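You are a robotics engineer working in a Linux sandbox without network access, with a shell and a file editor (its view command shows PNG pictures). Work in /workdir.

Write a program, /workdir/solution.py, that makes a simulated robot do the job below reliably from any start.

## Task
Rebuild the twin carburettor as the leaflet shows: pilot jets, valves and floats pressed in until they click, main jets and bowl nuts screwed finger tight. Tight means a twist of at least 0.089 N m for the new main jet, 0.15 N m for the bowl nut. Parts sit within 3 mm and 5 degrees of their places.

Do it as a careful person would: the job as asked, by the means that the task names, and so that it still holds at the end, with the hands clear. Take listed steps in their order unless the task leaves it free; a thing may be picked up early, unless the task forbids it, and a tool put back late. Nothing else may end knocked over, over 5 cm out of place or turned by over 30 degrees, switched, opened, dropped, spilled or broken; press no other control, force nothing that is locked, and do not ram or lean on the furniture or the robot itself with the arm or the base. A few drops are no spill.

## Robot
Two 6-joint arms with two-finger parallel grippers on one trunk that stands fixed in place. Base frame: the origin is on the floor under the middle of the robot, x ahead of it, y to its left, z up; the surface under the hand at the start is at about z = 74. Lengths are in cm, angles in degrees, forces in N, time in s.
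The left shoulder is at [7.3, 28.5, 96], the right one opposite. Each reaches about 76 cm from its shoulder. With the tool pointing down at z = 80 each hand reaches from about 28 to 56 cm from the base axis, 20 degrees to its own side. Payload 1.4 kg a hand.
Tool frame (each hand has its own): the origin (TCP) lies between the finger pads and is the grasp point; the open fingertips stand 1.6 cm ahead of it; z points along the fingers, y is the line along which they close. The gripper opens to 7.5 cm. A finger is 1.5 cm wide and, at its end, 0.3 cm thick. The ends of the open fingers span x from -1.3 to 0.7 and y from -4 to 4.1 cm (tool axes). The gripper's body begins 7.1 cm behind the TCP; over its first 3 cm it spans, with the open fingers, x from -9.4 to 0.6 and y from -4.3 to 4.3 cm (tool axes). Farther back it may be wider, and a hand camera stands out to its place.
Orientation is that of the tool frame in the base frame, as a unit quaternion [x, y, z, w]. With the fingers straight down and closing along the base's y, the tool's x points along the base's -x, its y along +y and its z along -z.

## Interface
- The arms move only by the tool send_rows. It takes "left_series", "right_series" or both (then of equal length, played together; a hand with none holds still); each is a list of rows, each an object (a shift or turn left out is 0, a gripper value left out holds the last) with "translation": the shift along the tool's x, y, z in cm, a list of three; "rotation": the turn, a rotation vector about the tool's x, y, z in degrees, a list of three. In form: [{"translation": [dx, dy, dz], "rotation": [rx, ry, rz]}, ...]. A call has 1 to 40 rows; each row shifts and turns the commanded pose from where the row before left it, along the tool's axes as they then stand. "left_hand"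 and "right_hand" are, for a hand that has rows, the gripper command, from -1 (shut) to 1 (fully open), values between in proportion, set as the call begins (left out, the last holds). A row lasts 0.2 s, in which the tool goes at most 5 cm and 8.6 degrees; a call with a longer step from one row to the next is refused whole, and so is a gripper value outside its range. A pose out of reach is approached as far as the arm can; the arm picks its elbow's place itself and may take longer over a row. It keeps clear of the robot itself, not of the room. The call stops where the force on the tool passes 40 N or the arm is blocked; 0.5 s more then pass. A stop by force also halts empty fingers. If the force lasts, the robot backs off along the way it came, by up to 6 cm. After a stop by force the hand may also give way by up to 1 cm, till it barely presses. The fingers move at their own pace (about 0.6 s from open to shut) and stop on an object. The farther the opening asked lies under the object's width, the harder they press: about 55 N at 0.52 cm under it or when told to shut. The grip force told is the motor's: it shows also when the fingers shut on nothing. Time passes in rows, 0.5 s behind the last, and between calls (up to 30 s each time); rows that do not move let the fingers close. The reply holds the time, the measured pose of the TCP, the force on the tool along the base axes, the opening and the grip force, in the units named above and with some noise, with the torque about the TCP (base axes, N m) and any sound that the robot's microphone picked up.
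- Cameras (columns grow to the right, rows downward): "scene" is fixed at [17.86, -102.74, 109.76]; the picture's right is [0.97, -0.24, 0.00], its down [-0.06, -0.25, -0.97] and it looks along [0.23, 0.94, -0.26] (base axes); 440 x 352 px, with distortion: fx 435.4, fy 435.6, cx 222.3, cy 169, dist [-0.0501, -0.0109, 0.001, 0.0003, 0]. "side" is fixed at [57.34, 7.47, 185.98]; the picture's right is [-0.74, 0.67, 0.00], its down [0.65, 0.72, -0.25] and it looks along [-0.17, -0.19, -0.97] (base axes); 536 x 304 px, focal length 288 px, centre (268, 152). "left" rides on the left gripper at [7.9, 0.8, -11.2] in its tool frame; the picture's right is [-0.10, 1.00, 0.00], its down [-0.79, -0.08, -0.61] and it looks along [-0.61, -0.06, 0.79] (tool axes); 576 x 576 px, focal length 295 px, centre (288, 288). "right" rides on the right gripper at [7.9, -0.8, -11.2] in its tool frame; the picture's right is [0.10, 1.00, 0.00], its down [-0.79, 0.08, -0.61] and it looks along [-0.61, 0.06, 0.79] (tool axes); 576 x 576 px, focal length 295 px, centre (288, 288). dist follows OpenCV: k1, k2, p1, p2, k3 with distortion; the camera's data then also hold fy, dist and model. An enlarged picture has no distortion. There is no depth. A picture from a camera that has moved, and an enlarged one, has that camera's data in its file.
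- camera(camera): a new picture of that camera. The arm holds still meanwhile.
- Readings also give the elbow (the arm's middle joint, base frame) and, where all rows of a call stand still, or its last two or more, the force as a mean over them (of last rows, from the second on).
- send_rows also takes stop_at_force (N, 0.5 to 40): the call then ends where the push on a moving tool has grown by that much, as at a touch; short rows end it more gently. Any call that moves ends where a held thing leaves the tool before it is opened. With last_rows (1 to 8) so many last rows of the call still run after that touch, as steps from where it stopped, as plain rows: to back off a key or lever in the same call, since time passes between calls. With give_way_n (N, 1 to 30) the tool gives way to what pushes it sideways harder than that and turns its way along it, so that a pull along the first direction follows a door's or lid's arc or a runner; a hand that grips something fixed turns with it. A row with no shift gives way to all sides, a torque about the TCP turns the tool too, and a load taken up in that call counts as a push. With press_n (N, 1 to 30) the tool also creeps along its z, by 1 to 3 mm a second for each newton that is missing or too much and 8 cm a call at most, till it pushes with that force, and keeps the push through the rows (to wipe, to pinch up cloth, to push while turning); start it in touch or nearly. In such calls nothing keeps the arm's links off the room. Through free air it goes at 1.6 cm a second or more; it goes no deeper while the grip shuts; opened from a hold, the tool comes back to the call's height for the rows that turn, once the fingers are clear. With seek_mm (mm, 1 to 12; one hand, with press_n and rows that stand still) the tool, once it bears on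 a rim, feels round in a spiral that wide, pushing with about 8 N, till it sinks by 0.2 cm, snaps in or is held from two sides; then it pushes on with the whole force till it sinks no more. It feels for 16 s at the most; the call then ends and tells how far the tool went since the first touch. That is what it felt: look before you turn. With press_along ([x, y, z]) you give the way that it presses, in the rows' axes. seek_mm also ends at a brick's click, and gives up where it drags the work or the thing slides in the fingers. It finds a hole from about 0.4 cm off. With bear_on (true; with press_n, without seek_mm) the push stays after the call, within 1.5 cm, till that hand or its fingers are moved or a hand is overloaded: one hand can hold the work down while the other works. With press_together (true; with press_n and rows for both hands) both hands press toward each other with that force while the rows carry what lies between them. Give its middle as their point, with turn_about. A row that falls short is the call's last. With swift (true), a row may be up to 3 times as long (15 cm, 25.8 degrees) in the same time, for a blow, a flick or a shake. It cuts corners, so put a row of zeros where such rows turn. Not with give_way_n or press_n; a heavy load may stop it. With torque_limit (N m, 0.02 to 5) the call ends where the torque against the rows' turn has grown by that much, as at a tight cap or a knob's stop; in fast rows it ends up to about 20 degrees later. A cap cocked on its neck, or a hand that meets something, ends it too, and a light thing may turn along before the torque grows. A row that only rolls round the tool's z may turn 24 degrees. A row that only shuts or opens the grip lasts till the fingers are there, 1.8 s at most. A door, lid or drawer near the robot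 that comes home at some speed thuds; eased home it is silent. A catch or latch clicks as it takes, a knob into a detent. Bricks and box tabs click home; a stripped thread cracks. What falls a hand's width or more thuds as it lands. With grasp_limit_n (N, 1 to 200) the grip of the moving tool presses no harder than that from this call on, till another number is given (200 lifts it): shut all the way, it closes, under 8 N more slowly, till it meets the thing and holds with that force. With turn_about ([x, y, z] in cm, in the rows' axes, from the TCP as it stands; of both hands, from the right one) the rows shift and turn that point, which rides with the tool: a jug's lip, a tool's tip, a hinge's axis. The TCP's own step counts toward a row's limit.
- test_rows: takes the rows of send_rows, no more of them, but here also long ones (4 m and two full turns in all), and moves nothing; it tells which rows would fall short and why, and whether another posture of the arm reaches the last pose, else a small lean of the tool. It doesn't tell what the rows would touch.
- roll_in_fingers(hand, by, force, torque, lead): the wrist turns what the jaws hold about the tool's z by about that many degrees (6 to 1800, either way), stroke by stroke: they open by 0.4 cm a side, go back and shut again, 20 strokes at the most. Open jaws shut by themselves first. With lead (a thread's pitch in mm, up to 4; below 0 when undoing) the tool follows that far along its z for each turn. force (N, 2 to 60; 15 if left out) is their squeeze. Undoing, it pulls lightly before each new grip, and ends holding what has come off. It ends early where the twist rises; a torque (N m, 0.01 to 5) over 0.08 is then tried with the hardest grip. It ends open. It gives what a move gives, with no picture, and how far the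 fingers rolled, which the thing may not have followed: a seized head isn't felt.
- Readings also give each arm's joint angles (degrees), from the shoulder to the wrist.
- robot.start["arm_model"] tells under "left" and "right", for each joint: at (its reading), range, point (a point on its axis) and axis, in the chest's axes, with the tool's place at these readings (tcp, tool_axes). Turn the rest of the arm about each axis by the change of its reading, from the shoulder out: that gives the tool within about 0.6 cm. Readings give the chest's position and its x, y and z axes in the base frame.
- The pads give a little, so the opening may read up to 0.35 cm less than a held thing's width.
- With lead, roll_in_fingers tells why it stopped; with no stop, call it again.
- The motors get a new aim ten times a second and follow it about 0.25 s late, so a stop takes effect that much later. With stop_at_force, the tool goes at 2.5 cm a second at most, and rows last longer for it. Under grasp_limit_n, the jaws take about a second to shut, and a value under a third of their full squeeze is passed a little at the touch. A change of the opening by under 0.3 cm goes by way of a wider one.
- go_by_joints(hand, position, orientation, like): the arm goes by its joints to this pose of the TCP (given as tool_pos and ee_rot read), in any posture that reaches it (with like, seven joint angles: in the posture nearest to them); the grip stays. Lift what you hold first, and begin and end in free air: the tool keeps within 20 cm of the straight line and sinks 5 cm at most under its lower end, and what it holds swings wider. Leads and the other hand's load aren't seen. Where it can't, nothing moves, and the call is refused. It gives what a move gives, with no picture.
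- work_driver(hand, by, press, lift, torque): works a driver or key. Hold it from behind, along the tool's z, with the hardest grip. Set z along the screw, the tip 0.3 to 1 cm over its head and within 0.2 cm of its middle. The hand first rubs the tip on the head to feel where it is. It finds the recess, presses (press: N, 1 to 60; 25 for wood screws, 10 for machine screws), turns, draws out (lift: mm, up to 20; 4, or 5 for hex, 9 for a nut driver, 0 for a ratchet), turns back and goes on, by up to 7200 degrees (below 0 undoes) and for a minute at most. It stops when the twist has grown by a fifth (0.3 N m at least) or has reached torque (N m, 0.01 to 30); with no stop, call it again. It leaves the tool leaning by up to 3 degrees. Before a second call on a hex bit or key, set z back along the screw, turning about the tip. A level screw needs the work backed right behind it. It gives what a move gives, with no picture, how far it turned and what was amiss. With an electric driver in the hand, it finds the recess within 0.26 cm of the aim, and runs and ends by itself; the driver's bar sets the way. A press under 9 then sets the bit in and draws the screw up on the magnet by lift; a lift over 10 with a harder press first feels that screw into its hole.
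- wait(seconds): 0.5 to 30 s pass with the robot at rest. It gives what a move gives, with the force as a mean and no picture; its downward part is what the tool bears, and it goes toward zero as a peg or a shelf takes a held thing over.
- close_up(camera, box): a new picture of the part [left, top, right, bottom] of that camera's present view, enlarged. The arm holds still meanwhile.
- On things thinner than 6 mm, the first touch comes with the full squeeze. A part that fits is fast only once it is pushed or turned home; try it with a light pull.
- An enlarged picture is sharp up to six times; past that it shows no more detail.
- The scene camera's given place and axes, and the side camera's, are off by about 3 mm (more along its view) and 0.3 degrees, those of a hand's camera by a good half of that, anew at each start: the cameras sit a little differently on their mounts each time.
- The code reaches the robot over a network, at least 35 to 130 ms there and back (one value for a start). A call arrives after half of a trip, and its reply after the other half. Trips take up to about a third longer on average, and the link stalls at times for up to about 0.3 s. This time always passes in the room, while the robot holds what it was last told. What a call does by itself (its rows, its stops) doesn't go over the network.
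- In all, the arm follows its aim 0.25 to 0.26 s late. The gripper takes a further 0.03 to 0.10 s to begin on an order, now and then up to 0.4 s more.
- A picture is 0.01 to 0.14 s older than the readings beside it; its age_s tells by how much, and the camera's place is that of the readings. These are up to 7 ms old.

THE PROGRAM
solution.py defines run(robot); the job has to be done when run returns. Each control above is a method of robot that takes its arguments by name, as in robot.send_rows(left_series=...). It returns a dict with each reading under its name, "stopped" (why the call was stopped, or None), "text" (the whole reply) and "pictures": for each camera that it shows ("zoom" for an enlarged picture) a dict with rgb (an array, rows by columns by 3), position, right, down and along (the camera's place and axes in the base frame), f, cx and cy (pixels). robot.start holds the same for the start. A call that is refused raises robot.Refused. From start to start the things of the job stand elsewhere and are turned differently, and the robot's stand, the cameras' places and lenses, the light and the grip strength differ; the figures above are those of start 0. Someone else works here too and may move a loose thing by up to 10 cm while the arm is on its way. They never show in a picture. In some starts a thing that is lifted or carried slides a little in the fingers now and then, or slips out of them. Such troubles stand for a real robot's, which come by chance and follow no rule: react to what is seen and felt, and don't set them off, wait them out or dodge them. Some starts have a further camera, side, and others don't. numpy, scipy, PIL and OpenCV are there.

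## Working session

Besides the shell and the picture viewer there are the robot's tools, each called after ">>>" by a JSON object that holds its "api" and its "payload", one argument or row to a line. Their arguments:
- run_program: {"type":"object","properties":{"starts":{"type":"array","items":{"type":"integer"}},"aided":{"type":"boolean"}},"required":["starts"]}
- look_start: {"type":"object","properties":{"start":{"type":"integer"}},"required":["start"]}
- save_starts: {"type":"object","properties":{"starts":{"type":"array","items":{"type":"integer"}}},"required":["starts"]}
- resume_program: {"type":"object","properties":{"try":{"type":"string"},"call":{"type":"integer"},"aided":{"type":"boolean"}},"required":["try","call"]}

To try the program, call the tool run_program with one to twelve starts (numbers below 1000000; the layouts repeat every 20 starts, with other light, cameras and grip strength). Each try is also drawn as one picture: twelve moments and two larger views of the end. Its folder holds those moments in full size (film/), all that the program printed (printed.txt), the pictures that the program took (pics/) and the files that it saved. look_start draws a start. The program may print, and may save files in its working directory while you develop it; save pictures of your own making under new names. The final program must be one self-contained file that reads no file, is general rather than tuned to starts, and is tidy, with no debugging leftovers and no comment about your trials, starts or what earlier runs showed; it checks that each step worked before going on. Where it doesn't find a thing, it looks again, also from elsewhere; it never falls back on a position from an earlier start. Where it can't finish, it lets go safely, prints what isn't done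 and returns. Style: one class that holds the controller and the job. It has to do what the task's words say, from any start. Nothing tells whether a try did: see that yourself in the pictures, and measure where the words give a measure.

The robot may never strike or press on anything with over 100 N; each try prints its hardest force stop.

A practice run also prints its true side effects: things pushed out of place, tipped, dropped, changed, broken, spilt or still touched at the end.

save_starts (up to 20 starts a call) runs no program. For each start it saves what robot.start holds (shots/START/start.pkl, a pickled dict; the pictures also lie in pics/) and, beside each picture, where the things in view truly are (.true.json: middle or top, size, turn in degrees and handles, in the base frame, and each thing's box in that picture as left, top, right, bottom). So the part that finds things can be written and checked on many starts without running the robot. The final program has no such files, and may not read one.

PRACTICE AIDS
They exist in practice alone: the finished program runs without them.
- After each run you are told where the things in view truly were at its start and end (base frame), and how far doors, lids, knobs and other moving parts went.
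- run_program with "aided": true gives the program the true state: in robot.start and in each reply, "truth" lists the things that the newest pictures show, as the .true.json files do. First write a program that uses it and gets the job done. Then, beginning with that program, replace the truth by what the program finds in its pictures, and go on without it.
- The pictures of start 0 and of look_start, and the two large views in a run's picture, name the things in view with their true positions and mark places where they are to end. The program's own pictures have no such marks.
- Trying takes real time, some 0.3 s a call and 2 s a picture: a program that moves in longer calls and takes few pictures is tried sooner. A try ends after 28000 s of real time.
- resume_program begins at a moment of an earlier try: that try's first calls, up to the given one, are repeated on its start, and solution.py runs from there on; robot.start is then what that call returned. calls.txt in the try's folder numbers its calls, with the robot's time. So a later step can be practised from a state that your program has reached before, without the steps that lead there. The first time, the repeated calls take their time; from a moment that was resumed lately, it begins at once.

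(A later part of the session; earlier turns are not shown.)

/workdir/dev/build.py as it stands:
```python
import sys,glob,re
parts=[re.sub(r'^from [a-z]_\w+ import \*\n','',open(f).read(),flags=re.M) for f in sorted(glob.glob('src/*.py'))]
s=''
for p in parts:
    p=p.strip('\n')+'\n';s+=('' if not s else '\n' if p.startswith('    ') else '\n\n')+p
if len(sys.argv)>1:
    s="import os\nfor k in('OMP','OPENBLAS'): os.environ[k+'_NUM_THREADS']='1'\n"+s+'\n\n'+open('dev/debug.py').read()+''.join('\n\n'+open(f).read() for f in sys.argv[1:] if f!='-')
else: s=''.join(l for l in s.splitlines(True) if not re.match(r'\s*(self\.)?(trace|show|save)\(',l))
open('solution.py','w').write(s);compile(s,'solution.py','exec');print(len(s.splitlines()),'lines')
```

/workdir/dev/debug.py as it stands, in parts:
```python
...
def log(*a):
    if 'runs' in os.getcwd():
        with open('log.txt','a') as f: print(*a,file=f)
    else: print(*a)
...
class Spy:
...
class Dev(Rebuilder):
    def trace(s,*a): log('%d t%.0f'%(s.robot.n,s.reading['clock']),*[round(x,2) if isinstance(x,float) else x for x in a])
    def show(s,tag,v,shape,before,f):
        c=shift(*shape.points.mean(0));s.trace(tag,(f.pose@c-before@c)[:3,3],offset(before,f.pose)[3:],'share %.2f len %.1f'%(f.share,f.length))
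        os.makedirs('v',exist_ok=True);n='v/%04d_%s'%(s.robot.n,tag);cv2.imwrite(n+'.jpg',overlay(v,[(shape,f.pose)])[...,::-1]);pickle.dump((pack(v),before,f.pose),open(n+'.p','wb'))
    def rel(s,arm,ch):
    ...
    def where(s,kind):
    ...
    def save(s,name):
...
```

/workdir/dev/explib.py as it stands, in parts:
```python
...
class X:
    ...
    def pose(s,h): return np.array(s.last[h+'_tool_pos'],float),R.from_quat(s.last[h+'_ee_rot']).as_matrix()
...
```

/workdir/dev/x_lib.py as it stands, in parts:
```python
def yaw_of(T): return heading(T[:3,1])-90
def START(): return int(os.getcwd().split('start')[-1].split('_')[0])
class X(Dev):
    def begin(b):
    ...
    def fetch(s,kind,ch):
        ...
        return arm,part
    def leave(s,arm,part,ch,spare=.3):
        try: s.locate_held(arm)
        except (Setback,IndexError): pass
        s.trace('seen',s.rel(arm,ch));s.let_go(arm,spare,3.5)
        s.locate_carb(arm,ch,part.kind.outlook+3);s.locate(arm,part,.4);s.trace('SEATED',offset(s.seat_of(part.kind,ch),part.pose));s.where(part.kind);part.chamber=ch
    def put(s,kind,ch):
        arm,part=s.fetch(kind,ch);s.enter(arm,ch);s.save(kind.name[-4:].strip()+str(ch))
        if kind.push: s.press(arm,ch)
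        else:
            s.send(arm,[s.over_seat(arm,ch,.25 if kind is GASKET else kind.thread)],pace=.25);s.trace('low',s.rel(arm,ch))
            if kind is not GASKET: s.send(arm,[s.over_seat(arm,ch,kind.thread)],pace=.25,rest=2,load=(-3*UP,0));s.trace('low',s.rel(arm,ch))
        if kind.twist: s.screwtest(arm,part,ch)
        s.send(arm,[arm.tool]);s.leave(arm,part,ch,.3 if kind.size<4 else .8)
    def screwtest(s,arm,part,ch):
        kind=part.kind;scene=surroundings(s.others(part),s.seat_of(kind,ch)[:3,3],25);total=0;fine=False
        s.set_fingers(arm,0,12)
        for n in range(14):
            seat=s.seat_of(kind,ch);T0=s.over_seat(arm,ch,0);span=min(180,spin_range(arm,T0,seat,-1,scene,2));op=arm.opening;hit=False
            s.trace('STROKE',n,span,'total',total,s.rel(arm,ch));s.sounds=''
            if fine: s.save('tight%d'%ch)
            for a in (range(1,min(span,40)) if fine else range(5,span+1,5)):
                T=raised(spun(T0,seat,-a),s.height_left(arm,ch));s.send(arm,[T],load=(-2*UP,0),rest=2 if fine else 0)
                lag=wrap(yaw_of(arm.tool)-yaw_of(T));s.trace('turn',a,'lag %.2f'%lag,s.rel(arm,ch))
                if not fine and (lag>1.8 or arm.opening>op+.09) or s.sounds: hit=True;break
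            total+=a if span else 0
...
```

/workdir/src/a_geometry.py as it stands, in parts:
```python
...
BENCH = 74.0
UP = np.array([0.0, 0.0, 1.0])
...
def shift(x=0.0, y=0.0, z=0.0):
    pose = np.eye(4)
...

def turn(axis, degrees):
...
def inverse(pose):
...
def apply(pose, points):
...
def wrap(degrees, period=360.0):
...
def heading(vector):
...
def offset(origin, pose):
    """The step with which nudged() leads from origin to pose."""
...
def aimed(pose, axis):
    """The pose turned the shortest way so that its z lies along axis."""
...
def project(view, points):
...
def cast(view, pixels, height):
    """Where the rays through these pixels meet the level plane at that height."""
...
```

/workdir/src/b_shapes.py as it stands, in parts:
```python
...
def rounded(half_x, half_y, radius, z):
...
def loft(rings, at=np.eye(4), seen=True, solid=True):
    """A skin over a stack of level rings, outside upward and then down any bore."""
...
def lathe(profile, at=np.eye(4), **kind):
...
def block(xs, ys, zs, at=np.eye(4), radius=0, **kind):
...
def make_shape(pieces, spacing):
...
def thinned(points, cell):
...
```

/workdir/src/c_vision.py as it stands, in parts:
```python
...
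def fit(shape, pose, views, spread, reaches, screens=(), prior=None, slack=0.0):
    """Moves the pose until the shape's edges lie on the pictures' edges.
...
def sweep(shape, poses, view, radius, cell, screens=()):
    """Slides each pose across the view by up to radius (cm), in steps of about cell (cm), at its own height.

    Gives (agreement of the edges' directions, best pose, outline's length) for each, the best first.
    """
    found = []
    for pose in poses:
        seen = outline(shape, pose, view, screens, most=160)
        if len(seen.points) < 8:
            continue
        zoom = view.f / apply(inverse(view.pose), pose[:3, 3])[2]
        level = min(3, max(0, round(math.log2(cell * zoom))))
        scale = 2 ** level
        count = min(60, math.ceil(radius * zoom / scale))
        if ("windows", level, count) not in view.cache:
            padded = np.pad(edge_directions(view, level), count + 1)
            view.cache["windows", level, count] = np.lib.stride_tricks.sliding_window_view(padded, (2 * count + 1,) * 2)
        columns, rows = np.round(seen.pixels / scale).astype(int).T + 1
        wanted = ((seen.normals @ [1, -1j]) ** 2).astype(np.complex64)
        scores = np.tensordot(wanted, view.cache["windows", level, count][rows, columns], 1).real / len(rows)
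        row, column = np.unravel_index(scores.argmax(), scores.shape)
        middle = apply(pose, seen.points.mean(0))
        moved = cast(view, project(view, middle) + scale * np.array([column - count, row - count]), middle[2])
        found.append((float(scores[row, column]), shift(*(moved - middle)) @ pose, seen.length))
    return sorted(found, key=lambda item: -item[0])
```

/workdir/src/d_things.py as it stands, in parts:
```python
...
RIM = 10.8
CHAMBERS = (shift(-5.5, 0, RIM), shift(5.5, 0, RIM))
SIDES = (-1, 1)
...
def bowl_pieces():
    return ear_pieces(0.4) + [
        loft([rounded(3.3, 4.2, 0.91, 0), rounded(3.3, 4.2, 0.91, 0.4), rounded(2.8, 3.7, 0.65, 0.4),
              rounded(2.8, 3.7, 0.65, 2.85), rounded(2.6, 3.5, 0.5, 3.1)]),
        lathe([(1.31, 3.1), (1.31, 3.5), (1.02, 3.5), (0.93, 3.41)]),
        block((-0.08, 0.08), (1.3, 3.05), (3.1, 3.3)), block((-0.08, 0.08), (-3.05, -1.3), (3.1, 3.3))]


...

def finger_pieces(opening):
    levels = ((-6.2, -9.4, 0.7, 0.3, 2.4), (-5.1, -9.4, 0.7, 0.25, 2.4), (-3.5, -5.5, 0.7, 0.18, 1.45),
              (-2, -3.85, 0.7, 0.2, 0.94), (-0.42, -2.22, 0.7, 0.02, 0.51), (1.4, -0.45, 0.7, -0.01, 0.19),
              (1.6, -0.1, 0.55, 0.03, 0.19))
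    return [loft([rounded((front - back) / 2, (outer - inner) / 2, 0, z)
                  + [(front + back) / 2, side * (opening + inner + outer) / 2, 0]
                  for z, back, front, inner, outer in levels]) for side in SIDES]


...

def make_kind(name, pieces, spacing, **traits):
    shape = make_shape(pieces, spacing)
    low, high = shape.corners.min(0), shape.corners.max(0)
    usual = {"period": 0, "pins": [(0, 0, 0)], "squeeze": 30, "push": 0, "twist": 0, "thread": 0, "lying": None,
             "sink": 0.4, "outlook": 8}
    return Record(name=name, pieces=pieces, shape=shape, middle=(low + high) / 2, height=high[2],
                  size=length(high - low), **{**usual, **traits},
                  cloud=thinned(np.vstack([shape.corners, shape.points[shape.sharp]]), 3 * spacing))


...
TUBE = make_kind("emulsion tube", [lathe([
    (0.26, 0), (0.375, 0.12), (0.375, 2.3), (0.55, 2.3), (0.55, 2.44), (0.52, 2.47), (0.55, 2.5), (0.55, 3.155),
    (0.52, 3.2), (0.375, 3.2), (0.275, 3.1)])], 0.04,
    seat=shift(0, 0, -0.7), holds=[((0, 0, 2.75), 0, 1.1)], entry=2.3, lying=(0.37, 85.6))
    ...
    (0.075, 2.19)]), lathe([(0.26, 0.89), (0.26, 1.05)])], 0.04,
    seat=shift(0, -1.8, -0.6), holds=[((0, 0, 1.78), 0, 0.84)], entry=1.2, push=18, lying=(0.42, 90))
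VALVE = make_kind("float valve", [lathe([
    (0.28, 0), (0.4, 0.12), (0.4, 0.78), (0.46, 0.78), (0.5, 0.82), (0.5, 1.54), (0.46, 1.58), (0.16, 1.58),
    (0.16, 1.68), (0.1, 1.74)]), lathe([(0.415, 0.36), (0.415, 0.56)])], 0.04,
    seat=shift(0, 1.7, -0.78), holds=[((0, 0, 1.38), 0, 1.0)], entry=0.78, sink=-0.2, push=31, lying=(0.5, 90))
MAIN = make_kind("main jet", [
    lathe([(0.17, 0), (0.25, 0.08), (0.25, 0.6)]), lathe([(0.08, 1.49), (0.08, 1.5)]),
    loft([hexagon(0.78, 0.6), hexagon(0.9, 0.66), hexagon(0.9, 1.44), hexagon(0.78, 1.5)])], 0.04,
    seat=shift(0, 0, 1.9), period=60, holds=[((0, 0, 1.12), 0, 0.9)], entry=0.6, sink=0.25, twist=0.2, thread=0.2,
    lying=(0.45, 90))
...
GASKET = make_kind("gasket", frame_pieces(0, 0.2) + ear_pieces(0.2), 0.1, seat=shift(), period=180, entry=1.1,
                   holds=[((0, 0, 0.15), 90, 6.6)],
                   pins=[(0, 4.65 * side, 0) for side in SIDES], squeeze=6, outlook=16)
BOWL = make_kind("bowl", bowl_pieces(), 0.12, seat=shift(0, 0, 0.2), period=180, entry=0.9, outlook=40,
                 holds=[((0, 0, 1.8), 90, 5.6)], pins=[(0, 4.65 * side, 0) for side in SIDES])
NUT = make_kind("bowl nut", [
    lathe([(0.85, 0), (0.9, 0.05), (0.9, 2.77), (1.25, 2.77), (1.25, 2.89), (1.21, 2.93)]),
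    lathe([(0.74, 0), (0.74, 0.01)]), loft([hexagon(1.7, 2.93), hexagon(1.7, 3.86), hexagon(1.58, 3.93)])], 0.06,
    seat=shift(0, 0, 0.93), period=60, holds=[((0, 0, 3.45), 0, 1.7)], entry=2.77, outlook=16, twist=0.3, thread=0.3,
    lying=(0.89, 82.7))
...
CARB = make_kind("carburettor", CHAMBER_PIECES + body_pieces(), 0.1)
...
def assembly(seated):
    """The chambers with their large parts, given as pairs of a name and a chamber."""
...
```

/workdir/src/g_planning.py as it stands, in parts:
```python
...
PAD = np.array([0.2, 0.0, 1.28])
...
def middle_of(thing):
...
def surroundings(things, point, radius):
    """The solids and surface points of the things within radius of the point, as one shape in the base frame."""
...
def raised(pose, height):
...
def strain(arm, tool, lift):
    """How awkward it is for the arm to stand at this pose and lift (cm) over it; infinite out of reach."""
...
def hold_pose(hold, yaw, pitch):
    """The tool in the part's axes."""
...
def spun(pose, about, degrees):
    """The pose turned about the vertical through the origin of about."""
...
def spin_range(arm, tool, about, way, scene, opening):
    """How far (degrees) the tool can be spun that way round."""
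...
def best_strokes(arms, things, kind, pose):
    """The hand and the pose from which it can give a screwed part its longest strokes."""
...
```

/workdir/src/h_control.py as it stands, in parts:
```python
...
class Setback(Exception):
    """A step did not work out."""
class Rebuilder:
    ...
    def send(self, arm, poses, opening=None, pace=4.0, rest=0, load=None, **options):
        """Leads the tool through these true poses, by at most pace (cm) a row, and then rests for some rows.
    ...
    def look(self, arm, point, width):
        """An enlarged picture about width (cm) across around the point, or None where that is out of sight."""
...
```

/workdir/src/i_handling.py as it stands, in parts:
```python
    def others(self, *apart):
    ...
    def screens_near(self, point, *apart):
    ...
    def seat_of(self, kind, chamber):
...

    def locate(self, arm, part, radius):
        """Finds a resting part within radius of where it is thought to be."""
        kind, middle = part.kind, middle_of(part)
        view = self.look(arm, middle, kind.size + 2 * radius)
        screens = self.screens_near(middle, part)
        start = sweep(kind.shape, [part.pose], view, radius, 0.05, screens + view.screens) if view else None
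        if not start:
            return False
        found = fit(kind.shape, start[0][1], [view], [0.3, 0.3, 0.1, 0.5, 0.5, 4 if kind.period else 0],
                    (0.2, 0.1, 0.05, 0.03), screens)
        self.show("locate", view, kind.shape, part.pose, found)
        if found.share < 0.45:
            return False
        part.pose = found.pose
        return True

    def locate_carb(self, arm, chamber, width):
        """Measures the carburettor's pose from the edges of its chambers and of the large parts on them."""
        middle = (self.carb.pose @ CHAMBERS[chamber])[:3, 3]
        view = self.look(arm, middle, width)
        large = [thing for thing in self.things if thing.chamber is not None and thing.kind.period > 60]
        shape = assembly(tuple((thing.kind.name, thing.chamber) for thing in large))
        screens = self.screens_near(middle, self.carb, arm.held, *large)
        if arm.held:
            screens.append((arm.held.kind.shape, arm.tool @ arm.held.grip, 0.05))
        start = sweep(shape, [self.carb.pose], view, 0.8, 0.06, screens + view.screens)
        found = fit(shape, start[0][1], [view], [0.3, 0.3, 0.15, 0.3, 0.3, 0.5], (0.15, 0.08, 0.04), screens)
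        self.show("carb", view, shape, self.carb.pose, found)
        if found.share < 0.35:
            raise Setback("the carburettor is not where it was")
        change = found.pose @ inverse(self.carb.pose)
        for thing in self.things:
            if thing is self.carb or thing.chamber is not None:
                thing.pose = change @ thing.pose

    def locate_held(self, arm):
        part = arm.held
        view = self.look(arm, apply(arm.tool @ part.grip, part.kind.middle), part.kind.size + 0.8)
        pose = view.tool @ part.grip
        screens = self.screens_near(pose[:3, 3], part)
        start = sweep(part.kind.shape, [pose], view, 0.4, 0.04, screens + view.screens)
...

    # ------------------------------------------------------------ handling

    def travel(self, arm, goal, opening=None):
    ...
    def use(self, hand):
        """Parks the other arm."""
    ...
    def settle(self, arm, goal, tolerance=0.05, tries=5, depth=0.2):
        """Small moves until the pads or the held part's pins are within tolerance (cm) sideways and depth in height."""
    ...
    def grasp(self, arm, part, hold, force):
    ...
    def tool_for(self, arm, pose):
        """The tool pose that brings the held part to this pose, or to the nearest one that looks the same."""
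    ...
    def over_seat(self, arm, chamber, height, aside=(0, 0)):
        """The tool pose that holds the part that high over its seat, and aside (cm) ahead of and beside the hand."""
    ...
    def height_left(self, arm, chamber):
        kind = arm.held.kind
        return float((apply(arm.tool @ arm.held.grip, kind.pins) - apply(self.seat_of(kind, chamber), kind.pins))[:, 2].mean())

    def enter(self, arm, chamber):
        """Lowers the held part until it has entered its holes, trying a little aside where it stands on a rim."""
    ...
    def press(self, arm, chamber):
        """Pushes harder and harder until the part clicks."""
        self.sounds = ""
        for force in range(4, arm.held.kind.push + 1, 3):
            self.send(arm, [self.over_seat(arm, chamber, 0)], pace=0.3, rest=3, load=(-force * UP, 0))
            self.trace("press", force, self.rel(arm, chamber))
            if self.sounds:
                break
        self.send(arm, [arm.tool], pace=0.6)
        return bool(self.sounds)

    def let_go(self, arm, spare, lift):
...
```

View /workdir/pics/m.jpg

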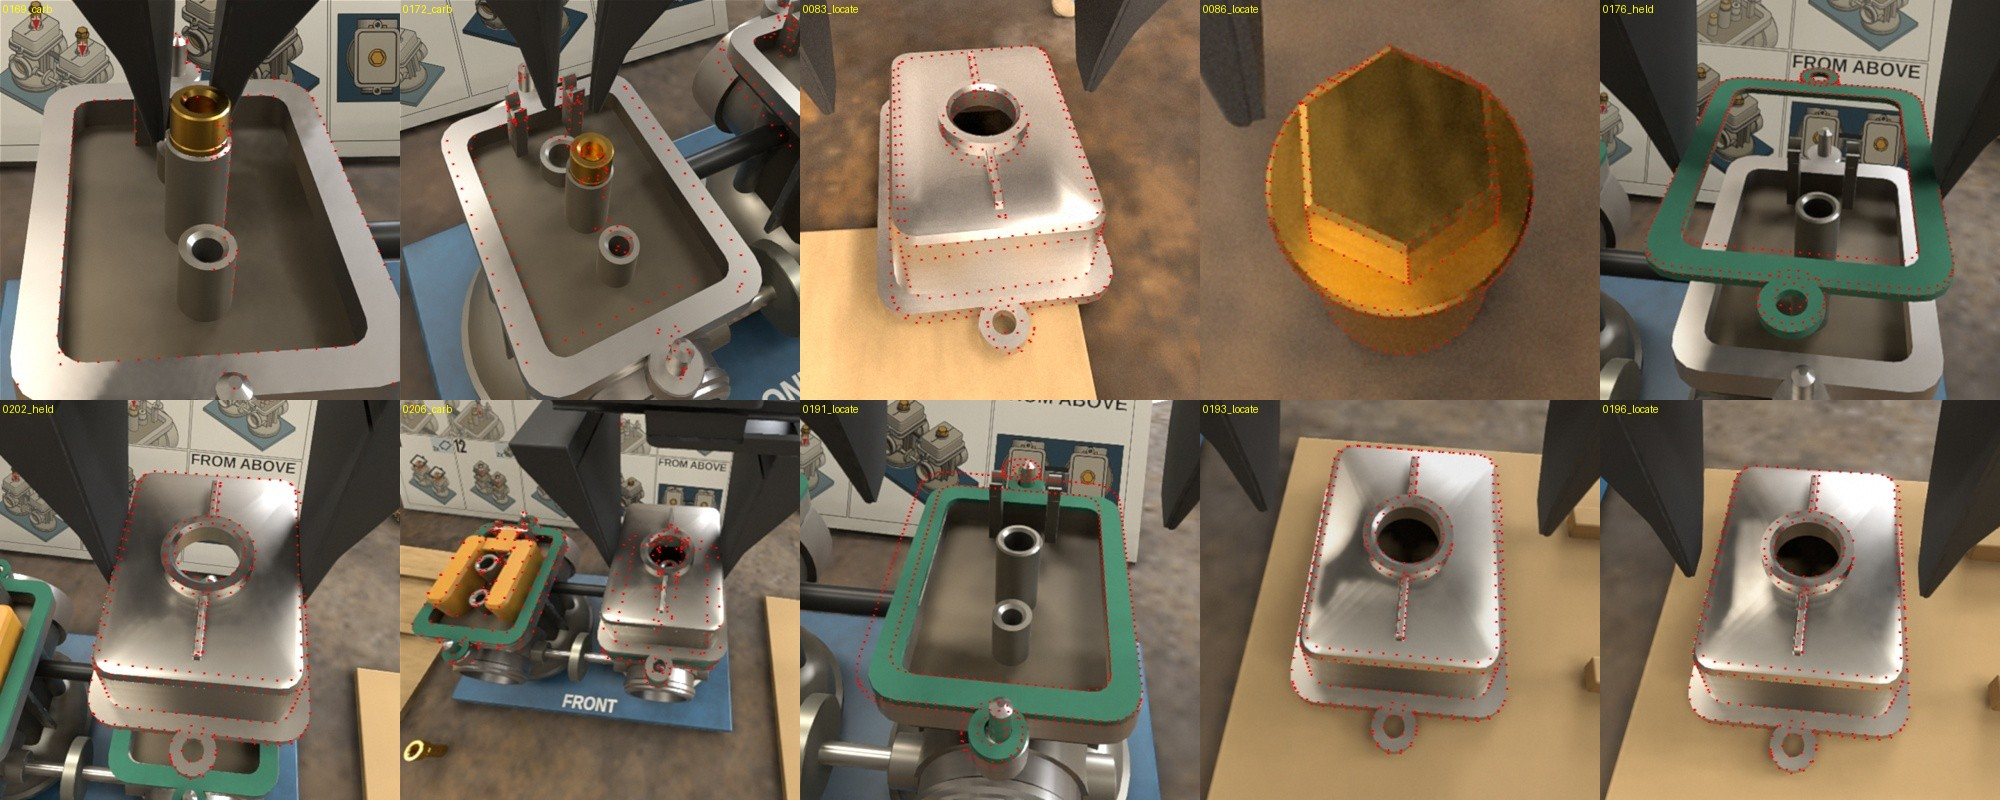

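```bash
cd /workdir && python - <<'E'
def sub(p,*pairs):
    s=open(p).read()
    for a,b in pairs:
        assert a in s,(p,a);s=s.replace(a,b)
    open(p,'w').write(s)
def between(p,a,b,new):
    s=open(p).read();i=s.index(a);j=s.index(b,i) if b else len(s);open(p,'w').write(s[:i]+new+s[j:])
open('dev/ed.py','w').write('''def sub(p,*pairs):
    p='/workdir/'+p;s=open(p).read()
    for a,b in pairs:
        assert a in s,(p,a);s=s.replace(a,b)
    open(p,'w').write(s)
def between(p,a,b,new):
    p='/workdir/'+p;s=open(p).read();i=s.index(a);j=s.index(b,i) if b else len(s);open(p,'w').write(s[:i]+new+s[j:])
''')
sub('src/c_vision.py',('''        middle = apply(pose, seen.points.mean(0))
        moved = cast(view, project(view, middle) + scale * np.array([column - count, row - count]), middle[2])
        found.append((float(scores[row, column]), shift(*(moved - middle)) @ pose, seen.length))
    return sorted(found, key=lambda item: -item[0])
''','''        ray = apply(pose, seen.points.mean(0)) - view.pose[:3, 3]
        move = view.pose[:3, :2] @ [column - count, row - count] * scale * (ray @ view.pose[:3, 2]) / view.f
        move -= ray * (move * [1, 1, 40] @ ray) / (ray * [1, 1, 40] @ ray)
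        found.append(Record(score=float(scores[row, column]), pose=shift(*move) @ pose, length=seen.length))
    return sorted(found, key=lambda item: -item.score)


def match(shape, poses, view, radius, spread, screens, tries=2):
    """The best fit within radius (cm) of any of the poses."""
    starts = sweep(shape, poses, view, radius, shape.spacing, screens + view.screens) if view else []
    fits = [fit(shape, start.pose, [view], spread, np.array([5, 3, 2, 1, 0.5]) * shape.spacing, screens)
            for start in starts[:tries]]
    return max(fits, key=lambda found: found.share, default=Record(pose=poses[0], share=0.0, length=0.0))
'''),("in steps of about cell (cm), at its own height.","in steps of about cell (cm), at about its height."),
("Gives (agreement of the edges' directions, best pose, outline's length) for each, the best first.","Gives for each the best pose, how well the edges' directions agree there and the outline's length, the best first."))
between('src/d_things.py','def finger_pieces','def make_kind','''def finger_pieces(opening, levels):
    """levels: each a z of the tool with the finger's back and front edge and its inner and outer face there."""
    return [loft([rounded((front - back) / 2, (outer - inner) / 2, 0, z)
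                  + [(front + back) / 2, side * (opening + inner + outer) / 2, 0]
                  for z, back, front, inner, outer in levels]) for side in SIDES]


@functools.lru_cache(maxsize=12)
def hand_shape(opening):
    """The space that the gripper, the wrist and the camera take up."""
    reach = max(4.4, opening / 2 + 2.5)
    fingers = finger_pieces(opening, ((-6.2, -9.4, 0.7, 0.3, 2.4), (-5.1, -9.4, 0.7, 0.25, 2.4),
                                      (-3.5, -5.5, 0.7, 0.18, 1.5), (-2, -3.85, 0.7, 0.1, 1.0),
                                      (-0.42, -2.22, 0.7, 0.02, 0.62), (1.1, -0.75, 0.7, 0, 0.36),
                                      (1.6, -0.6, 0.7, 0, 0.27)))
    shape = make_shape(fingers + [
        block((-9.4, 0.7), (-reach, reach), (-8.3, -6.2)), lathe([(3, -20), (3, -8.3)], shift(-4.4)),
        block((-1.5, 8.5), (-1, 1), (-13, -12)), block((8.3, 10.5), (-2, 2), (-13.8, -11.4))], 0.15)
    tip = shape.points[:, 2] > -0.4
    shape.cloud = np.vstack([shape.corners[shape.corners[:, 2] > -7], shape.corners[shape.corners[:, 0] > 8],
                             shape.points[tip], thinned(shape.points[~tip], 2.2)])
    return shape


def fingertips(opening):
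    shape = make_shape(finger_pieces(opening, ((-2, -3.85, 0.7, 0.2, 0.94), (-0.42, -2.22, 0.7, 0.02, 0.51),
                                               (1.4, -0.45, 0.7, -0.01, 0.19), (1.6, -0.1, 0.55, 0.03, 0.19))), 0.04)
    tip = shape.points[:, 2] > -0.3
    shape.points, shape.tangents, shape.faces = shape.points[tip], shape.tangents[tip], shape.faces[tip]
    shape.sharp = np.zeros(tip.sum(), bool)
    return shape


''')
sub('src/d_things.py',("cloud=thinned(np.vstack([shape.corners, shape.points[shape.sharp]]), 3 * spacing))","cloud=np.vstack([thinned(shape.corners, 2 * spacing), thinned(shape.points[shape.sharp], 4 * spacing)]))"),
("rounded(2.8, 3.7, 0.65, 2.85), rounded(2.6, 3.5, 0.5, 3.1)]),","*(rounded(2.8 - inset, 3.7 - inset, 0.65 - inset, z)\n                for inset, z in ((0, 2.8), (0.04, 2.93), (0.13, 3.04), (0.28, 3.1)))]),"),
("holds=[((0, 0, 1.38), 0, 1.0)]","holds=[((0, 0, 1.48), 0, 1.0)]"),("push=31","push=19"),("push=25","push=13"),("entry=1.2, push=18","entry=1.2, push=16"),
("twist=0.2, thread=0.2","twist=0.16, thread=0.24"),("twist=0.3, thread=0.3","twist=0.25, thread=0.46"),("sink=0.25","sink=0.2"))
between('src/i_handling.py','    def locate(self','    # ------------------------------------------------------------ handling','''    def locate(self, arm, part, radius):
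        """Finds a resting part within radius of where it is thought to be."""
        kind, middle = part.kind, middle_of(part)
        view = self.look(arm, middle, kind.size + 2 * radius)
        poses = [part.pose @ turn("z", yaw) for yaw in ((0, -15, 15, 30) if kind.period == 60 else (0,))]
        lean = 0.5 if kind.period < 180 and abs(part.pose[2, 2]) > 0.995 else 5
        found = match(kind.shape, poses, view, radius, [0.3, 0.3, 0.15, lean, lean, 6 if kind.period else 0],
                      self.screens_near(middle, part))
        self.show("locate", view, kind.shape, part.pose, found)
        if found.share > 0.4:
            part.pose = found.pose
        return found.share > 0.4

    def locate_carb(self, arm, chamber, width):
        """Measures the carburettor's pose from the edges of its chambers and of the large parts on them."""
        middle = (self.carb.pose @ CHAMBERS[chamber])[:3, 3]
        large = [thing for thing in self.things if thing.chamber is not None and thing.kind.period > 60]
        shape = assembly(tuple((thing.kind.name, thing.chamber) for thing in large))
        screens = self.screens_near(middle, self.carb, arm.held, *large)
        if arm.held:
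            screens.append((arm.held.kind.shape, arm.tool @ arm.held.grip, 0.05))
        level = shift(*middle[:2], BENCH + RIM) @ turn("z", heading(self.carb.pose[:3, 0]))
        for reach, yaws, size in ((0.8, (0,), width), (3, range(-6, 7, 2), max(width, 24))):
            view = self.look(arm, middle, size)
            found = match(shape, [level @ turn("z", yaw) @ inverse(CHAMBERS[chamber]) for yaw in yaws], view, reach,
                          [0.3, 0.3, 0.2, 0.4, 0.4, 1], screens)
            self.show("carb", view, shape, self.carb.pose, found)
            if found.share > 0.4:
                self.move_carb(found.pose)
                return
        raise Setback("the carburettor is not where it was")

    def move_carb(self, pose):
        change = pose @ inverse(self.carb.pose)
        for thing in self.things:
            if thing is self.carb or thing.chamber is not None:
                thing.pose = change @ thing.pose

    def locate_held(self, arm):
        """Measures how the part lies in the fingers."""
        part = arm.held
        middle = apply(arm.tool @ part.grip, part.kind.middle)
        view = self.look(arm, middle, part.kind.size + 1.5)
        poses = [view.tool @ shift(*PAD) @ turn("y", swung) @ shift(*-PAD) @ part.grip for swung in range(-24, 25, 6)]
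        found = match(part.kind.shape, poses, view, 0.8, [0.2, 0.2, 0.2, 4, 4, 4 if part.kind.period else 0],
                      self.screens_near(middle, part))
        self.show("held", view, part.kind.shape, view.tool @ part.grip, found)
        if found.share < 0.4:
            raise Setback(f"the {part.kind.name} is not in the hand")
        part.grip = inverse(view.tool) @ found.pose

''')
open('src/i_handling.py','a').write('''
    def stroke(self, arm, most):
        """Turns the held part clockwise as far as the arm can; tells how far it went where the torque stopped it."""
        part = arm.held
        axis = aimed(arm.tool @ part.grip, UP)
        start = self.tool_for(arm, axis)
        scene = surroundings(self.others(part), axis[:3, 3], 25)
        span = min(most, spin_range(arm, start, axis, -1, scene, arm.opening))
        poses = [spun(start, axis, -degrees) for degrees in range(0, span + 1, 5)]
        self.send(arm, poses[:1], load=(-2 * UP, 0))
        stopped = not self.send(arm, poses[1:], load=(-2 * UP, 0), torque_limit=part.kind.twist)
        turned = (heading(start[:3, 1]) - heading(arm.tool[:3, 1]) + 20) % 360 - 20
        self.trace("stroke", span, turned, stopped, self.rel(arm, part.chamber))
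        self.send(arm, [arm.tool])
        return turned if stopped else math.inf

    def screw(self, arm):
        """Screws the held part down stroke by stroke, until a fresh grip can hardly turn it any more."""
        part, kind, stops = arm.held, arm.held.kind, 0
        for _ in range(30):
            turned = self.stroke(arm, 195)
            stops = stops + 1 if turned < math.inf else 0
            self.let_go(arm, 1.2, 1.6)
            if stops >= 2 and turned < 25:
                return arm
            seat = self.seat_of(kind, part.chamber)
            part.pose = raised(seat, np.clip(part.pose[2, 3] - seat[2, 3], 0, kind.thread)) @ turn(
                "z", heading((inverse(seat) @ part.pose)[:3, 0]))
            plan = best_strokes(self.arms.values(), self.others(part), kind, part.pose)
            arm = self.use(plan.hand)
            self.travel(arm, raised(plan.tool, 1.6), kind.holds[0][2] + 1.2)
            for height, tolerance in ((0.3, 0.15), (0, 0.07)):
                if not self.locate(arm, part, 0.6):
                    raise Setback(f"the {kind.name} is not on its thread")
                yaw = heading(arm.tool[:3, 1]) - 90 - heading(part.pose[:3, 0])
                hold = hold_pose(kind.holds[0], yaw - wrap(yaw, 60), plan.pitch)
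                self.settle(arm, raised(part.pose @ hold, height), tolerance, 3, tolerance + 0.03)
            self.grasp(arm, part, hold, 45)
        raise Setback(f"the {kind.name} does not get tight")
''')
sub('src/i_handling.py',('''        self.sounds = ""
        for force in range(4, arm.held.kind.push + 1, 3):
            self.send(arm, [self.over_seat(arm, chamber, 0)], pace=0.3, rest=3, load=(-force * UP, 0))
            self.trace("press", force, self.rel(arm, chamber))
''','''        for force in range(4, arm.held.kind.push + 1, 3):
            self.send(arm, [self.over_seat(arm, chamber, 0)], pace=0.3, rest=3, load=(-force * UP, 0))
            self.trace("press", force, self.rel(arm, chamber))
'''),('''        kind = arm.held.kind
        for aside in''','''        kind, self.sounds = arm.held.kind, ""
        for aside in'''))
sub('dev/debug.py',("        c=shift(*shape.points.mean(0))","        if v is None: return s.trace(tag,'NO VIEW')\n        c=shift(*shape.points.mean(0))"))
between('dev/x_lib.py','    def leave(',None,'''    def put(s,kind,ch):
        arm,part=s.fetch(kind,ch);s.enter(arm,ch);s.save(kind.name[-4:].strip()+str(ch))
        if kind.push: s.press(arm,ch)
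        else:
            s.send(arm,[s.over_seat(arm,ch,.25 if kind is GASKET else kind.thread)],pace=.25);s.trace('low',s.rel(arm,ch))
            if kind is not GASKET: s.send(arm,[s.over_seat(arm,ch,kind.thread)],pace=.25,rest=2,load=(-3*UP,0));s.trace('low',s.rel(arm,ch))
        part.chamber=ch
        if kind.twist: arm=s.screw(arm)
        else: s.send(arm,[arm.tool]);z=arm.tool[2,3];s.let_go(arm,.1 if kind is VALVE else .3 if kind.size<4 else .8,3);s.trace('rose',arm.tool[2,3]-z,arm.opening)
        s.locate_carb(arm,ch,part.kind.outlook+3);s.locate(arm,part,.4);s.trace('SEATED',offset(s.seat_of(part.kind,ch),part.pose));s.where(part.kind)
        return arm,part
    def overtighten(s,arm,part):
        kind=part.kind;plan=best_strokes(s.arms.values(),s.others(part),kind,part.pose);arm=s.use(plan.hand);s.travel(arm,raised(plan.tool,1.6));hold=inverse(part.pose)@plan.tool
        s.locate(arm,part,.5);s.settle(arm,part.pose@hold);s.grasp(arm,part,hold,200);T=arm.tool;s.sounds=''
        for a in range(4,101,4):
            s.send(arm,[spun(T,part.pose,-a)],rest=2,load=(-2*UP,0));s.trace('OVER',a,'lag %.1f'%wrap(yaw_of(arm.tool)-yaw_of(T)+a),s.rel(arm,part.chamber))
            if s.sounds or s.reading[arm.hand+'_ft_torque'][2]>1.0: break
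        s.send(arm,[arm.tool]);s.let_go(arm,1.2,3);s.locate(arm,part,.5);s.where(kind);s.where(CARB)
''')
E
cat > dev/x7.py <<'E'
import traceback
def run(robot):
  s=X(Spy(robot));s.begin();S=START()
  try:
    if S==7:
        arm=s.arms['right']
        for p in(0,-10,-20,-30,15,30,45):
            at=lambda h,y:s.carb.pose@CHAMBERS[1]@shift(2.95,0,h)@hold_pose(((0,0,0),0,0),y,p)
            c,y=min((strain(arm,at(.4,y),2),y) for y in(90,-90,70,110,50,130,30,150,0,180,-30,210));s.trace('=== pitch',p,y,c)
            if c>20: continue
            s.travel(arm,at(2.2,y),0.1);s.locate_carb(arm,1,14);s.settle(arm,at(1.1,y))
            s.send(arm,[at(.6,y)],pace=.15);s.send(arm,[at(.3,y)],pace=.15,rest=2,load=(-1.5*UP,0));s.send(arm,[arm.tool],rest=2,load=(-1*UP,0));s.locate_carb(arm,1,14)
            s.trace('TOUCH',p,apply(inverse(s.carb.pose@CHAMBERS[1])@arm.tool,PAD),arm.force);s.send(arm,[at(2.5,y)],pace=.6)
        return
    for k,c in {13:[(TUBE,0),(VALVE,0),(MAIN,0)],18:[(GASKET,1),(BOWL,1),(NUT,1)],6:[(TUBE,1),(VALVE,1),(MAIN,1)]}[S]: a,p=s.put(k,c)
    s.overtighten(a,p)
  except Exception: log(traceback.format_exc())
E
python dev/build.py dev/x_lib.py dev/x7.py
```

```text
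1327 lines
```

>>> {"api": "run_program", "payload": {
  "starts": [7,13,18,6],
  "aided": true
}}

```text
start 7: the program crashed; ended at 98 s after 52 calls; force stops 0; side effects: none; picture: runs/020_start7/film.png
truly, at the start (base frame, cm): twin carburettor middle [41.0, -6.0, 80.2], turned -90.0 degrees; emulsion tube middle [32.2, 10.4, 76.4], turned -70.0 degrees; bowl gasket middle [42.8, 14.0, 75.9], turned -90.0 degrees; carburettor bowl middle [33.0, 30.5, 76.3], turned 82.0 degrees; emulsion tube middle [35.5, -25.1, 76.4], turned -136.0 degrees; bowl gasket middle [42.8, -36.0, 75.9], turned -90.0 degrees; carburettor bowl middle [46.5, -24.7, 76.5], turned 149.0 degrees; new main jet middle [27.2, 21.2, 77.5], turned -90.0 degrees; new pilot jet middle [46.2, 7.3, 75.1], turned -138.0 degrees; float valve middle [22.9, 20.3, 74.9], turned 72.0 degrees; carburettor float middle [27.4, 5.1, 75.2], turned -168.0 degrees; bowl nut middle [34.4, 19.1, 76.7], turned -107.0 degrees; new main jet middle [27.2, -28.8, 77.5], turned -90.0 degrees; new pilot jet middle [42.0, -42.1, 75.1], turned 106.0 degrees; float valve middle [22.4, -29.2, 74.9], turned 61.0 degrees; carburettor float middle [38.5, -49.5, 75.2], turned 135.0 degrees
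truly, at the end (base frame, cm): twin carburettor middle [41.0, -6.0, 80.2], turned -90.0 degrees; emulsion tube middle [32.2, 10.4, 76.4], turned -70.0 degrees; bowl gasket middle [42.8, 14.0, 75.9], turned -90.0 degrees; carburettor bowl middle [33.0, 30.5, 76.3], turned 82.0 degrees; emulsion tube middle [35.5, -25.1, 76.4], turned -136.0 degrees; bowl gasket middle [42.8, -36.0, 75.9], turned -90.0 degrees; carburettor bowl middle [46.5, -24.7, 76.5], turned 149.0 degrees; new main jet middle [27.2, 21.2, 77.5], turned -90.0 degrees; new pilot jet middle [46.2, 7.3, 75.1], turned -138.0 degrees; float valve middle [22.9, 20.3, 74.9], turned 72.0 degrees; carburettor float middle [27.4, 5.1, 75.2], turned -168.0 degrees; bowl nut middle [34.4, 19.1, 76.7], turned -107.0 degrees; new main jet middle [27.2, -28.8, 77.5], turned -90.0 degrees; new pilot jet middle [42.0, -42.1, 75.1], turned 106.0 degrees; float valve middle [22.4, -29.2, 74.9], turned 61.0 degrees; carburettor float middle [38.5, -49.5, 75.2], turned 135.0 degrees
Traceback (most recent call last):
  File "solution.py", line 1313, in run
    s=X(Spy(robot));s.begin();S=START()
                    ~~~~~~~^^
  File "solution.py", line 1281, in begin
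    F=[fit(CHAMBER_PAIR,sweep(CHAMBER_PAIR,[C.pose],v,3,.15,v.screens)[0][1],[v],[.5]*3+[.2,.2,2],[.4,.3,.2,.1,.05]) for v in V if outline(CHAMBER_PAIR,C.pose,v,v.screens).length>120]
                        ~~~~~~~~~~~~~~~~~~~~~~~~~~~~~~~~~~~~~~~~~~~~~~~~~^^^
TypeError: 'types.SimpleNamespace' object is not subscriptable

start 13: the program crashed; ended at 97 s after 52 calls; force stops 0; side effects: none; picture: runs/020_start13/film.png
truly, at the start (base frame, cm): twin carburettor middle [42.2, -0.8, 80.2], turned -88.0 degrees; emulsion tube middle [29.6, 22.8, 76.4], turned 140.0 degrees; bowl gasket middle [42.8, 19.0, 75.9], turned -90.0 degrees; carburettor bowl middle [43.6, 35.1, 76.4], turned -167.0 degrees; emulsion tube middle [27.9, -40.3, 75.6], turned -113.0 degrees; bowl gasket middle [41.1, -30.3, 75.9], turned -85.0 degrees; carburettor bowl middle [40.2, -20.3, 76.5], turned -85.0 degrees; new main jet middle [27.2, 26.2, 77.5], turned -90.0 degrees; new pilot jet middle [24.7, 12.4, 75.1], turned -112.0 degrees; float valve middle [36.5, 34.9, 74.9], turned -167.0 degrees; carburettor float middle [26.7, 40.4, 75.2], turned -96.0 degrees; bowl nut middle [27.6, 6.4, 75.9], turned -72.0 degrees; new main jet middle [25.0, -24.5, 77.5], turned -85.0 degrees; new pilot jet middle [35.5, -39.1, 75.1], turned 143.0 degrees; float valve middle [30.7, -29.6, 75.7], turned -83.0 degrees; carburettor float middle [25.7, -0.1, 75.2], turned 107.0 degrees
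truly, at the end (base frame, cm): twin carburettor middle [42.2, -0.8, 80.2], turned -88.0 degrees; emulsion tube middle [29.6, 22.8, 76.4], turned 140.0 degrees; bowl gasket middle [42.8, 19.0, 75.9], turned -90.0 degrees; carburettor bowl middle [43.6, 35.1, 76.4], turned -167.0 degrees; emulsion tube middle [27.9, -40.3, 75.6], turned -113.0 degrees; bowl gasket middle [41.1, -30.3, 75.9], turned -85.0 degrees; carburettor bowl middle [40.2, -20.3, 76.5], turned -85.0 degrees; new main jet middle [27.2, 26.2, 77.5], turned -90.0 degrees; new pilot jet middle [24.7, 12.4, 75.1], turned -112.0 degrees; float valve middle [36.5, 34.9, 74.9], turned -167.0 degrees; carburettor float middle [26.7, 40.4, 75.2], turned -96.0 degrees; bowl nut middle [27.6, 6.4, 75.9], turned -72.0 degrees; new main jet middle [25.0, -24.5, 77.5], turned -85.0 degrees; new pilot jet middle [35.5, -39.1, 75.1], turned 143.0 degrees; float valve middle [30.7, -29.6, 75.7], turned -83.0 degrees; carburettor float middle [25.7, -0.1, 75.2], turned 107.0 degrees
Traceback (most recent call last):
  File "solution.py", line 1313, in run
    s=X(Spy(robot));s.begin();S=START()
                    ~~~~~~~^^
  File "solution.py", line 1281, in begin
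    F=[fit(CHAMBER_PAIR,sweep(CHAMBER_PAIR,[C.pose],v,3,.15,v.screens)[0][1],[v],[.5]*3+[.2,.2,2],[.4,.3,.2,.1,.05]) for v in V if outline(CHAMBER_PAIR,C.pose,v,v.screens).length>120]
                        ~~~~~~~~~~~~~~~~~~~~~~~~~~~~~~~~~~~~~~~~~~~~~~~~~^^^
TypeError: 'types.SimpleNamespace' object is not subscriptable

start 18: the program crashed; ended at 99 s after 52 calls; force stops 0; side effects: none; picture: runs/020_start18/film.png
truly, at the start (base frame, cm): twin carburettor middle [42.6, -10.9, 80.2], turned -87.0 degrees; emulsion tube middle [26.7, -7.9, 75.6], turned -46.0 degrees; bowl gasket middle [43.3, 8.5, 75.9], turned -91.0 degrees; carburettor bowl middle [46.8, 20.2, 76.5], turned -58.0 degrees; emulsion tube middle [32.8, -0.8, 75.6], turned 93.0 degrees; bowl gasket middle [42.8, -41.0, 75.9], turned -90.0 degrees; carburettor bowl middle [42.8, -31.0, 76.5], turned -90.0 degrees; new main jet middle [27.8, 15.9, 77.5], turned -91.0 degrees; new pilot jet middle [32.0, 12.6, 75.9], turned 166.0 degrees; float valve middle [35.0, 15.3, 75.7], turned 62.0 degrees; carburettor float middle [33.5, 32.5, 75.2], turned -99.0 degrees; bowl nut middle [22.1, 21.6, 75.9], turned -139.0 degrees; new main jet middle [27.2, -33.8, 77.5], turned -90.0 degrees; new pilot jet middle [27.4, -24.5, 75.1], turned -34.0 degrees; float valve middle [23.6, -44.9, 74.9], turned -5.0 degrees; carburettor float middle [24.7, -17.0, 75.2], turned 130.0 degrees
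truly, at the end (base frame, cm): twin carburettor middle [42.6, -10.9, 80.2], turned -87.0 degrees; emulsion tube middle [26.7, -7.9, 75.6], turned -46.0 degrees; bowl gasket middle [43.3, 8.5, 75.9], turned -91.0 degrees; carburettor bowl middle [46.8, 20.2, 76.5], turned -58.0 degrees; emulsion tube middle [32.8, -0.8, 75.6], turned 93.0 degrees; bowl gasket middle [42.8, -41.0, 75.9], turned -90.0 degrees; carburettor bowl middle [42.8, -31.0, 76.5], turned -90.0 degrees; new main jet middle [27.8, 15.9, 77.5], turned -91.0 degrees; new pilot jet middle [32.0, 12.6, 75.9], turned 166.0 degrees; float valve middle [35.0, 15.3, 75.7], turned 62.0 degrees; carburettor float middle [33.5, 32.5, 75.2], turned -99.0 degrees; bowl nut middle [22.1, 21.6, 75.9], turned -139.0 degrees; new main jet middle [27.2, -33.8, 77.5], turned -90.0 degrees; new pilot jet middle [27.4, -24.5, 75.1], turned -34.0 degrees; float valve middle [23.6, -44.9, 74.9], turned -5.0 degrees; carburettor float middle [24.7, -17.0, 75.2], turned 130.0 degrees
Traceback (most recent call last):
  File "solution.py", line 1313, in run
    s=X(Spy(robot));s.begin();S=START()
                    ~~~~~~~^^
  File "solution.py", line 1281, in begin
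    F=[fit(CHAMBER_PAIR,sweep(CHAMBER_PAIR,[C.pose],v,3,.15,v.screens)[0][1],[v],[.5]*3+[.2,.2,2],[.4,.3,.2,.1,.05]) for v in V if outline(CHAMBER_PAIR,C.pose,v,v.screens).length>120]
                        ~~~~~~~~~~~~~~~~~~~~~~~~~~~~~~~~~~~~~~~~~~~~~~~~~^^^
TypeError: 'types.SimpleNamespace' object is not subscriptable

start 6: the program crashed; ended at 94 s after 52 calls; force stops 0; side effects: none; picture: runs/020_start6/film.png
truly, at the start (base frame, cm): twin carburettor middle [55.6, -11.5, 80.2], turned -92.0 degrees; emulsion tube middle [39.5, 2.1, 74.5], turned 155.0 degrees; bowl gasket middle [52.8, 9.0, 75.9], turned -90.0 degrees; carburettor bowl middle [52.6, 30.8, 75.7], turned -131.0 degrees; emulsion tube middle [41.8, -20.9, 75.6], turned -61.0 degrees; bowl gasket middle [52.8, -41.0, 75.9], turned -90.0 degrees; carburettor bowl middle [40.2, -49.4, 76.2], turned -169.0 degrees; new main jet middle [37.2, 16.2, 77.5], turned -90.0 degrees; new pilot jet middle [32.8, -0.2, 75.1], turned 56.0 degrees; float valve middle [48.2, 15.5, 75.7], turned 95.0 degrees; carburettor float middle [35.4, 30.3, 75.2], turned -171.0 degrees; bowl nut middle [41.4, -0.3, 75.9], turned -127.0 degrees; new main jet middle [37.2, -33.8, 77.5], turned -90.0 degrees; new pilot jet middle [31.8, -35.6, 75.1], turned 71.0 degrees; float valve middle [46.7, -49.5, 74.9], turned 135.0 degrees; carburettor float middle [39.6, -12.7, 75.2], turned -164.0 degrees
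truly, at the end (base frame, cm): twin carburettor middle [55.6, -11.5, 80.2], turned -92.0 degrees; emulsion tube middle [39.5, 2.1, 74.5], turned 155.0 degrees; bowl gasket middle [52.8, 9.0, 75.9], turned -90.0 degrees; carburettor bowl middle [52.6, 30.8, 75.7], turned -131.0 degrees; emulsion tube middle [41.8, -20.9, 75.6], turned -61.0 degrees; bowl gasket middle [52.8, -41.0, 75.9], turned -90.0 degrees; carburettor bowl middle [40.2, -49.4, 76.2], turned -169.0 degrees; new main jet middle [37.2, 16.2, 77.5], turned -90.0 degrees; new pilot jet middle [32.8, -0.2, 75.1], turned 56.0 degrees; float valve middle [48.2, 15.5, 75.7], turned 95.0 degrees; carburettor float middle [35.4, 30.3, 75.2], turned -171.0 degrees; bowl nut middle [41.4, -0.3, 75.9], turned -127.0 degrees; new main jet middle [37.2, -33.8, 77.5], turned -90.0 degrees; new pilot jet middle [31.8, -35.6, 75.1], turned 71.0 degrees; float valve middle [46.7, -49.5, 74.9], turned 135.0 degrees; carburettor float middle [39.6, -12.7, 75.2], turned -164.0 degrees
Traceback (most recent call last):
  File "solution.py", line 1313, in run
    s=X(Spy(robot));s.begin();S=START()
                    ~~~~~~~^^
  File "solution.py", line 1281, in begin
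    F=[fit(CHAMBER_PAIR,sweep(CHAMBER_PAIR,[C.pose],v,3,.15,v.screens)[0][1],[v],[.5]*3+[.2,.2,2],[.4,.3,.2,.1,.05]) for v in V if outline(CHAMBER_PAIR,C.pose,v,v.screens).length>120]
                        ~~~~~~~~~~~~~~~~~~~~~~~~~~~~~~~~~~~~~~~~~~~~~~~~~^^^
TypeError: 'types.SimpleNamespace' object is not subscriptable
```

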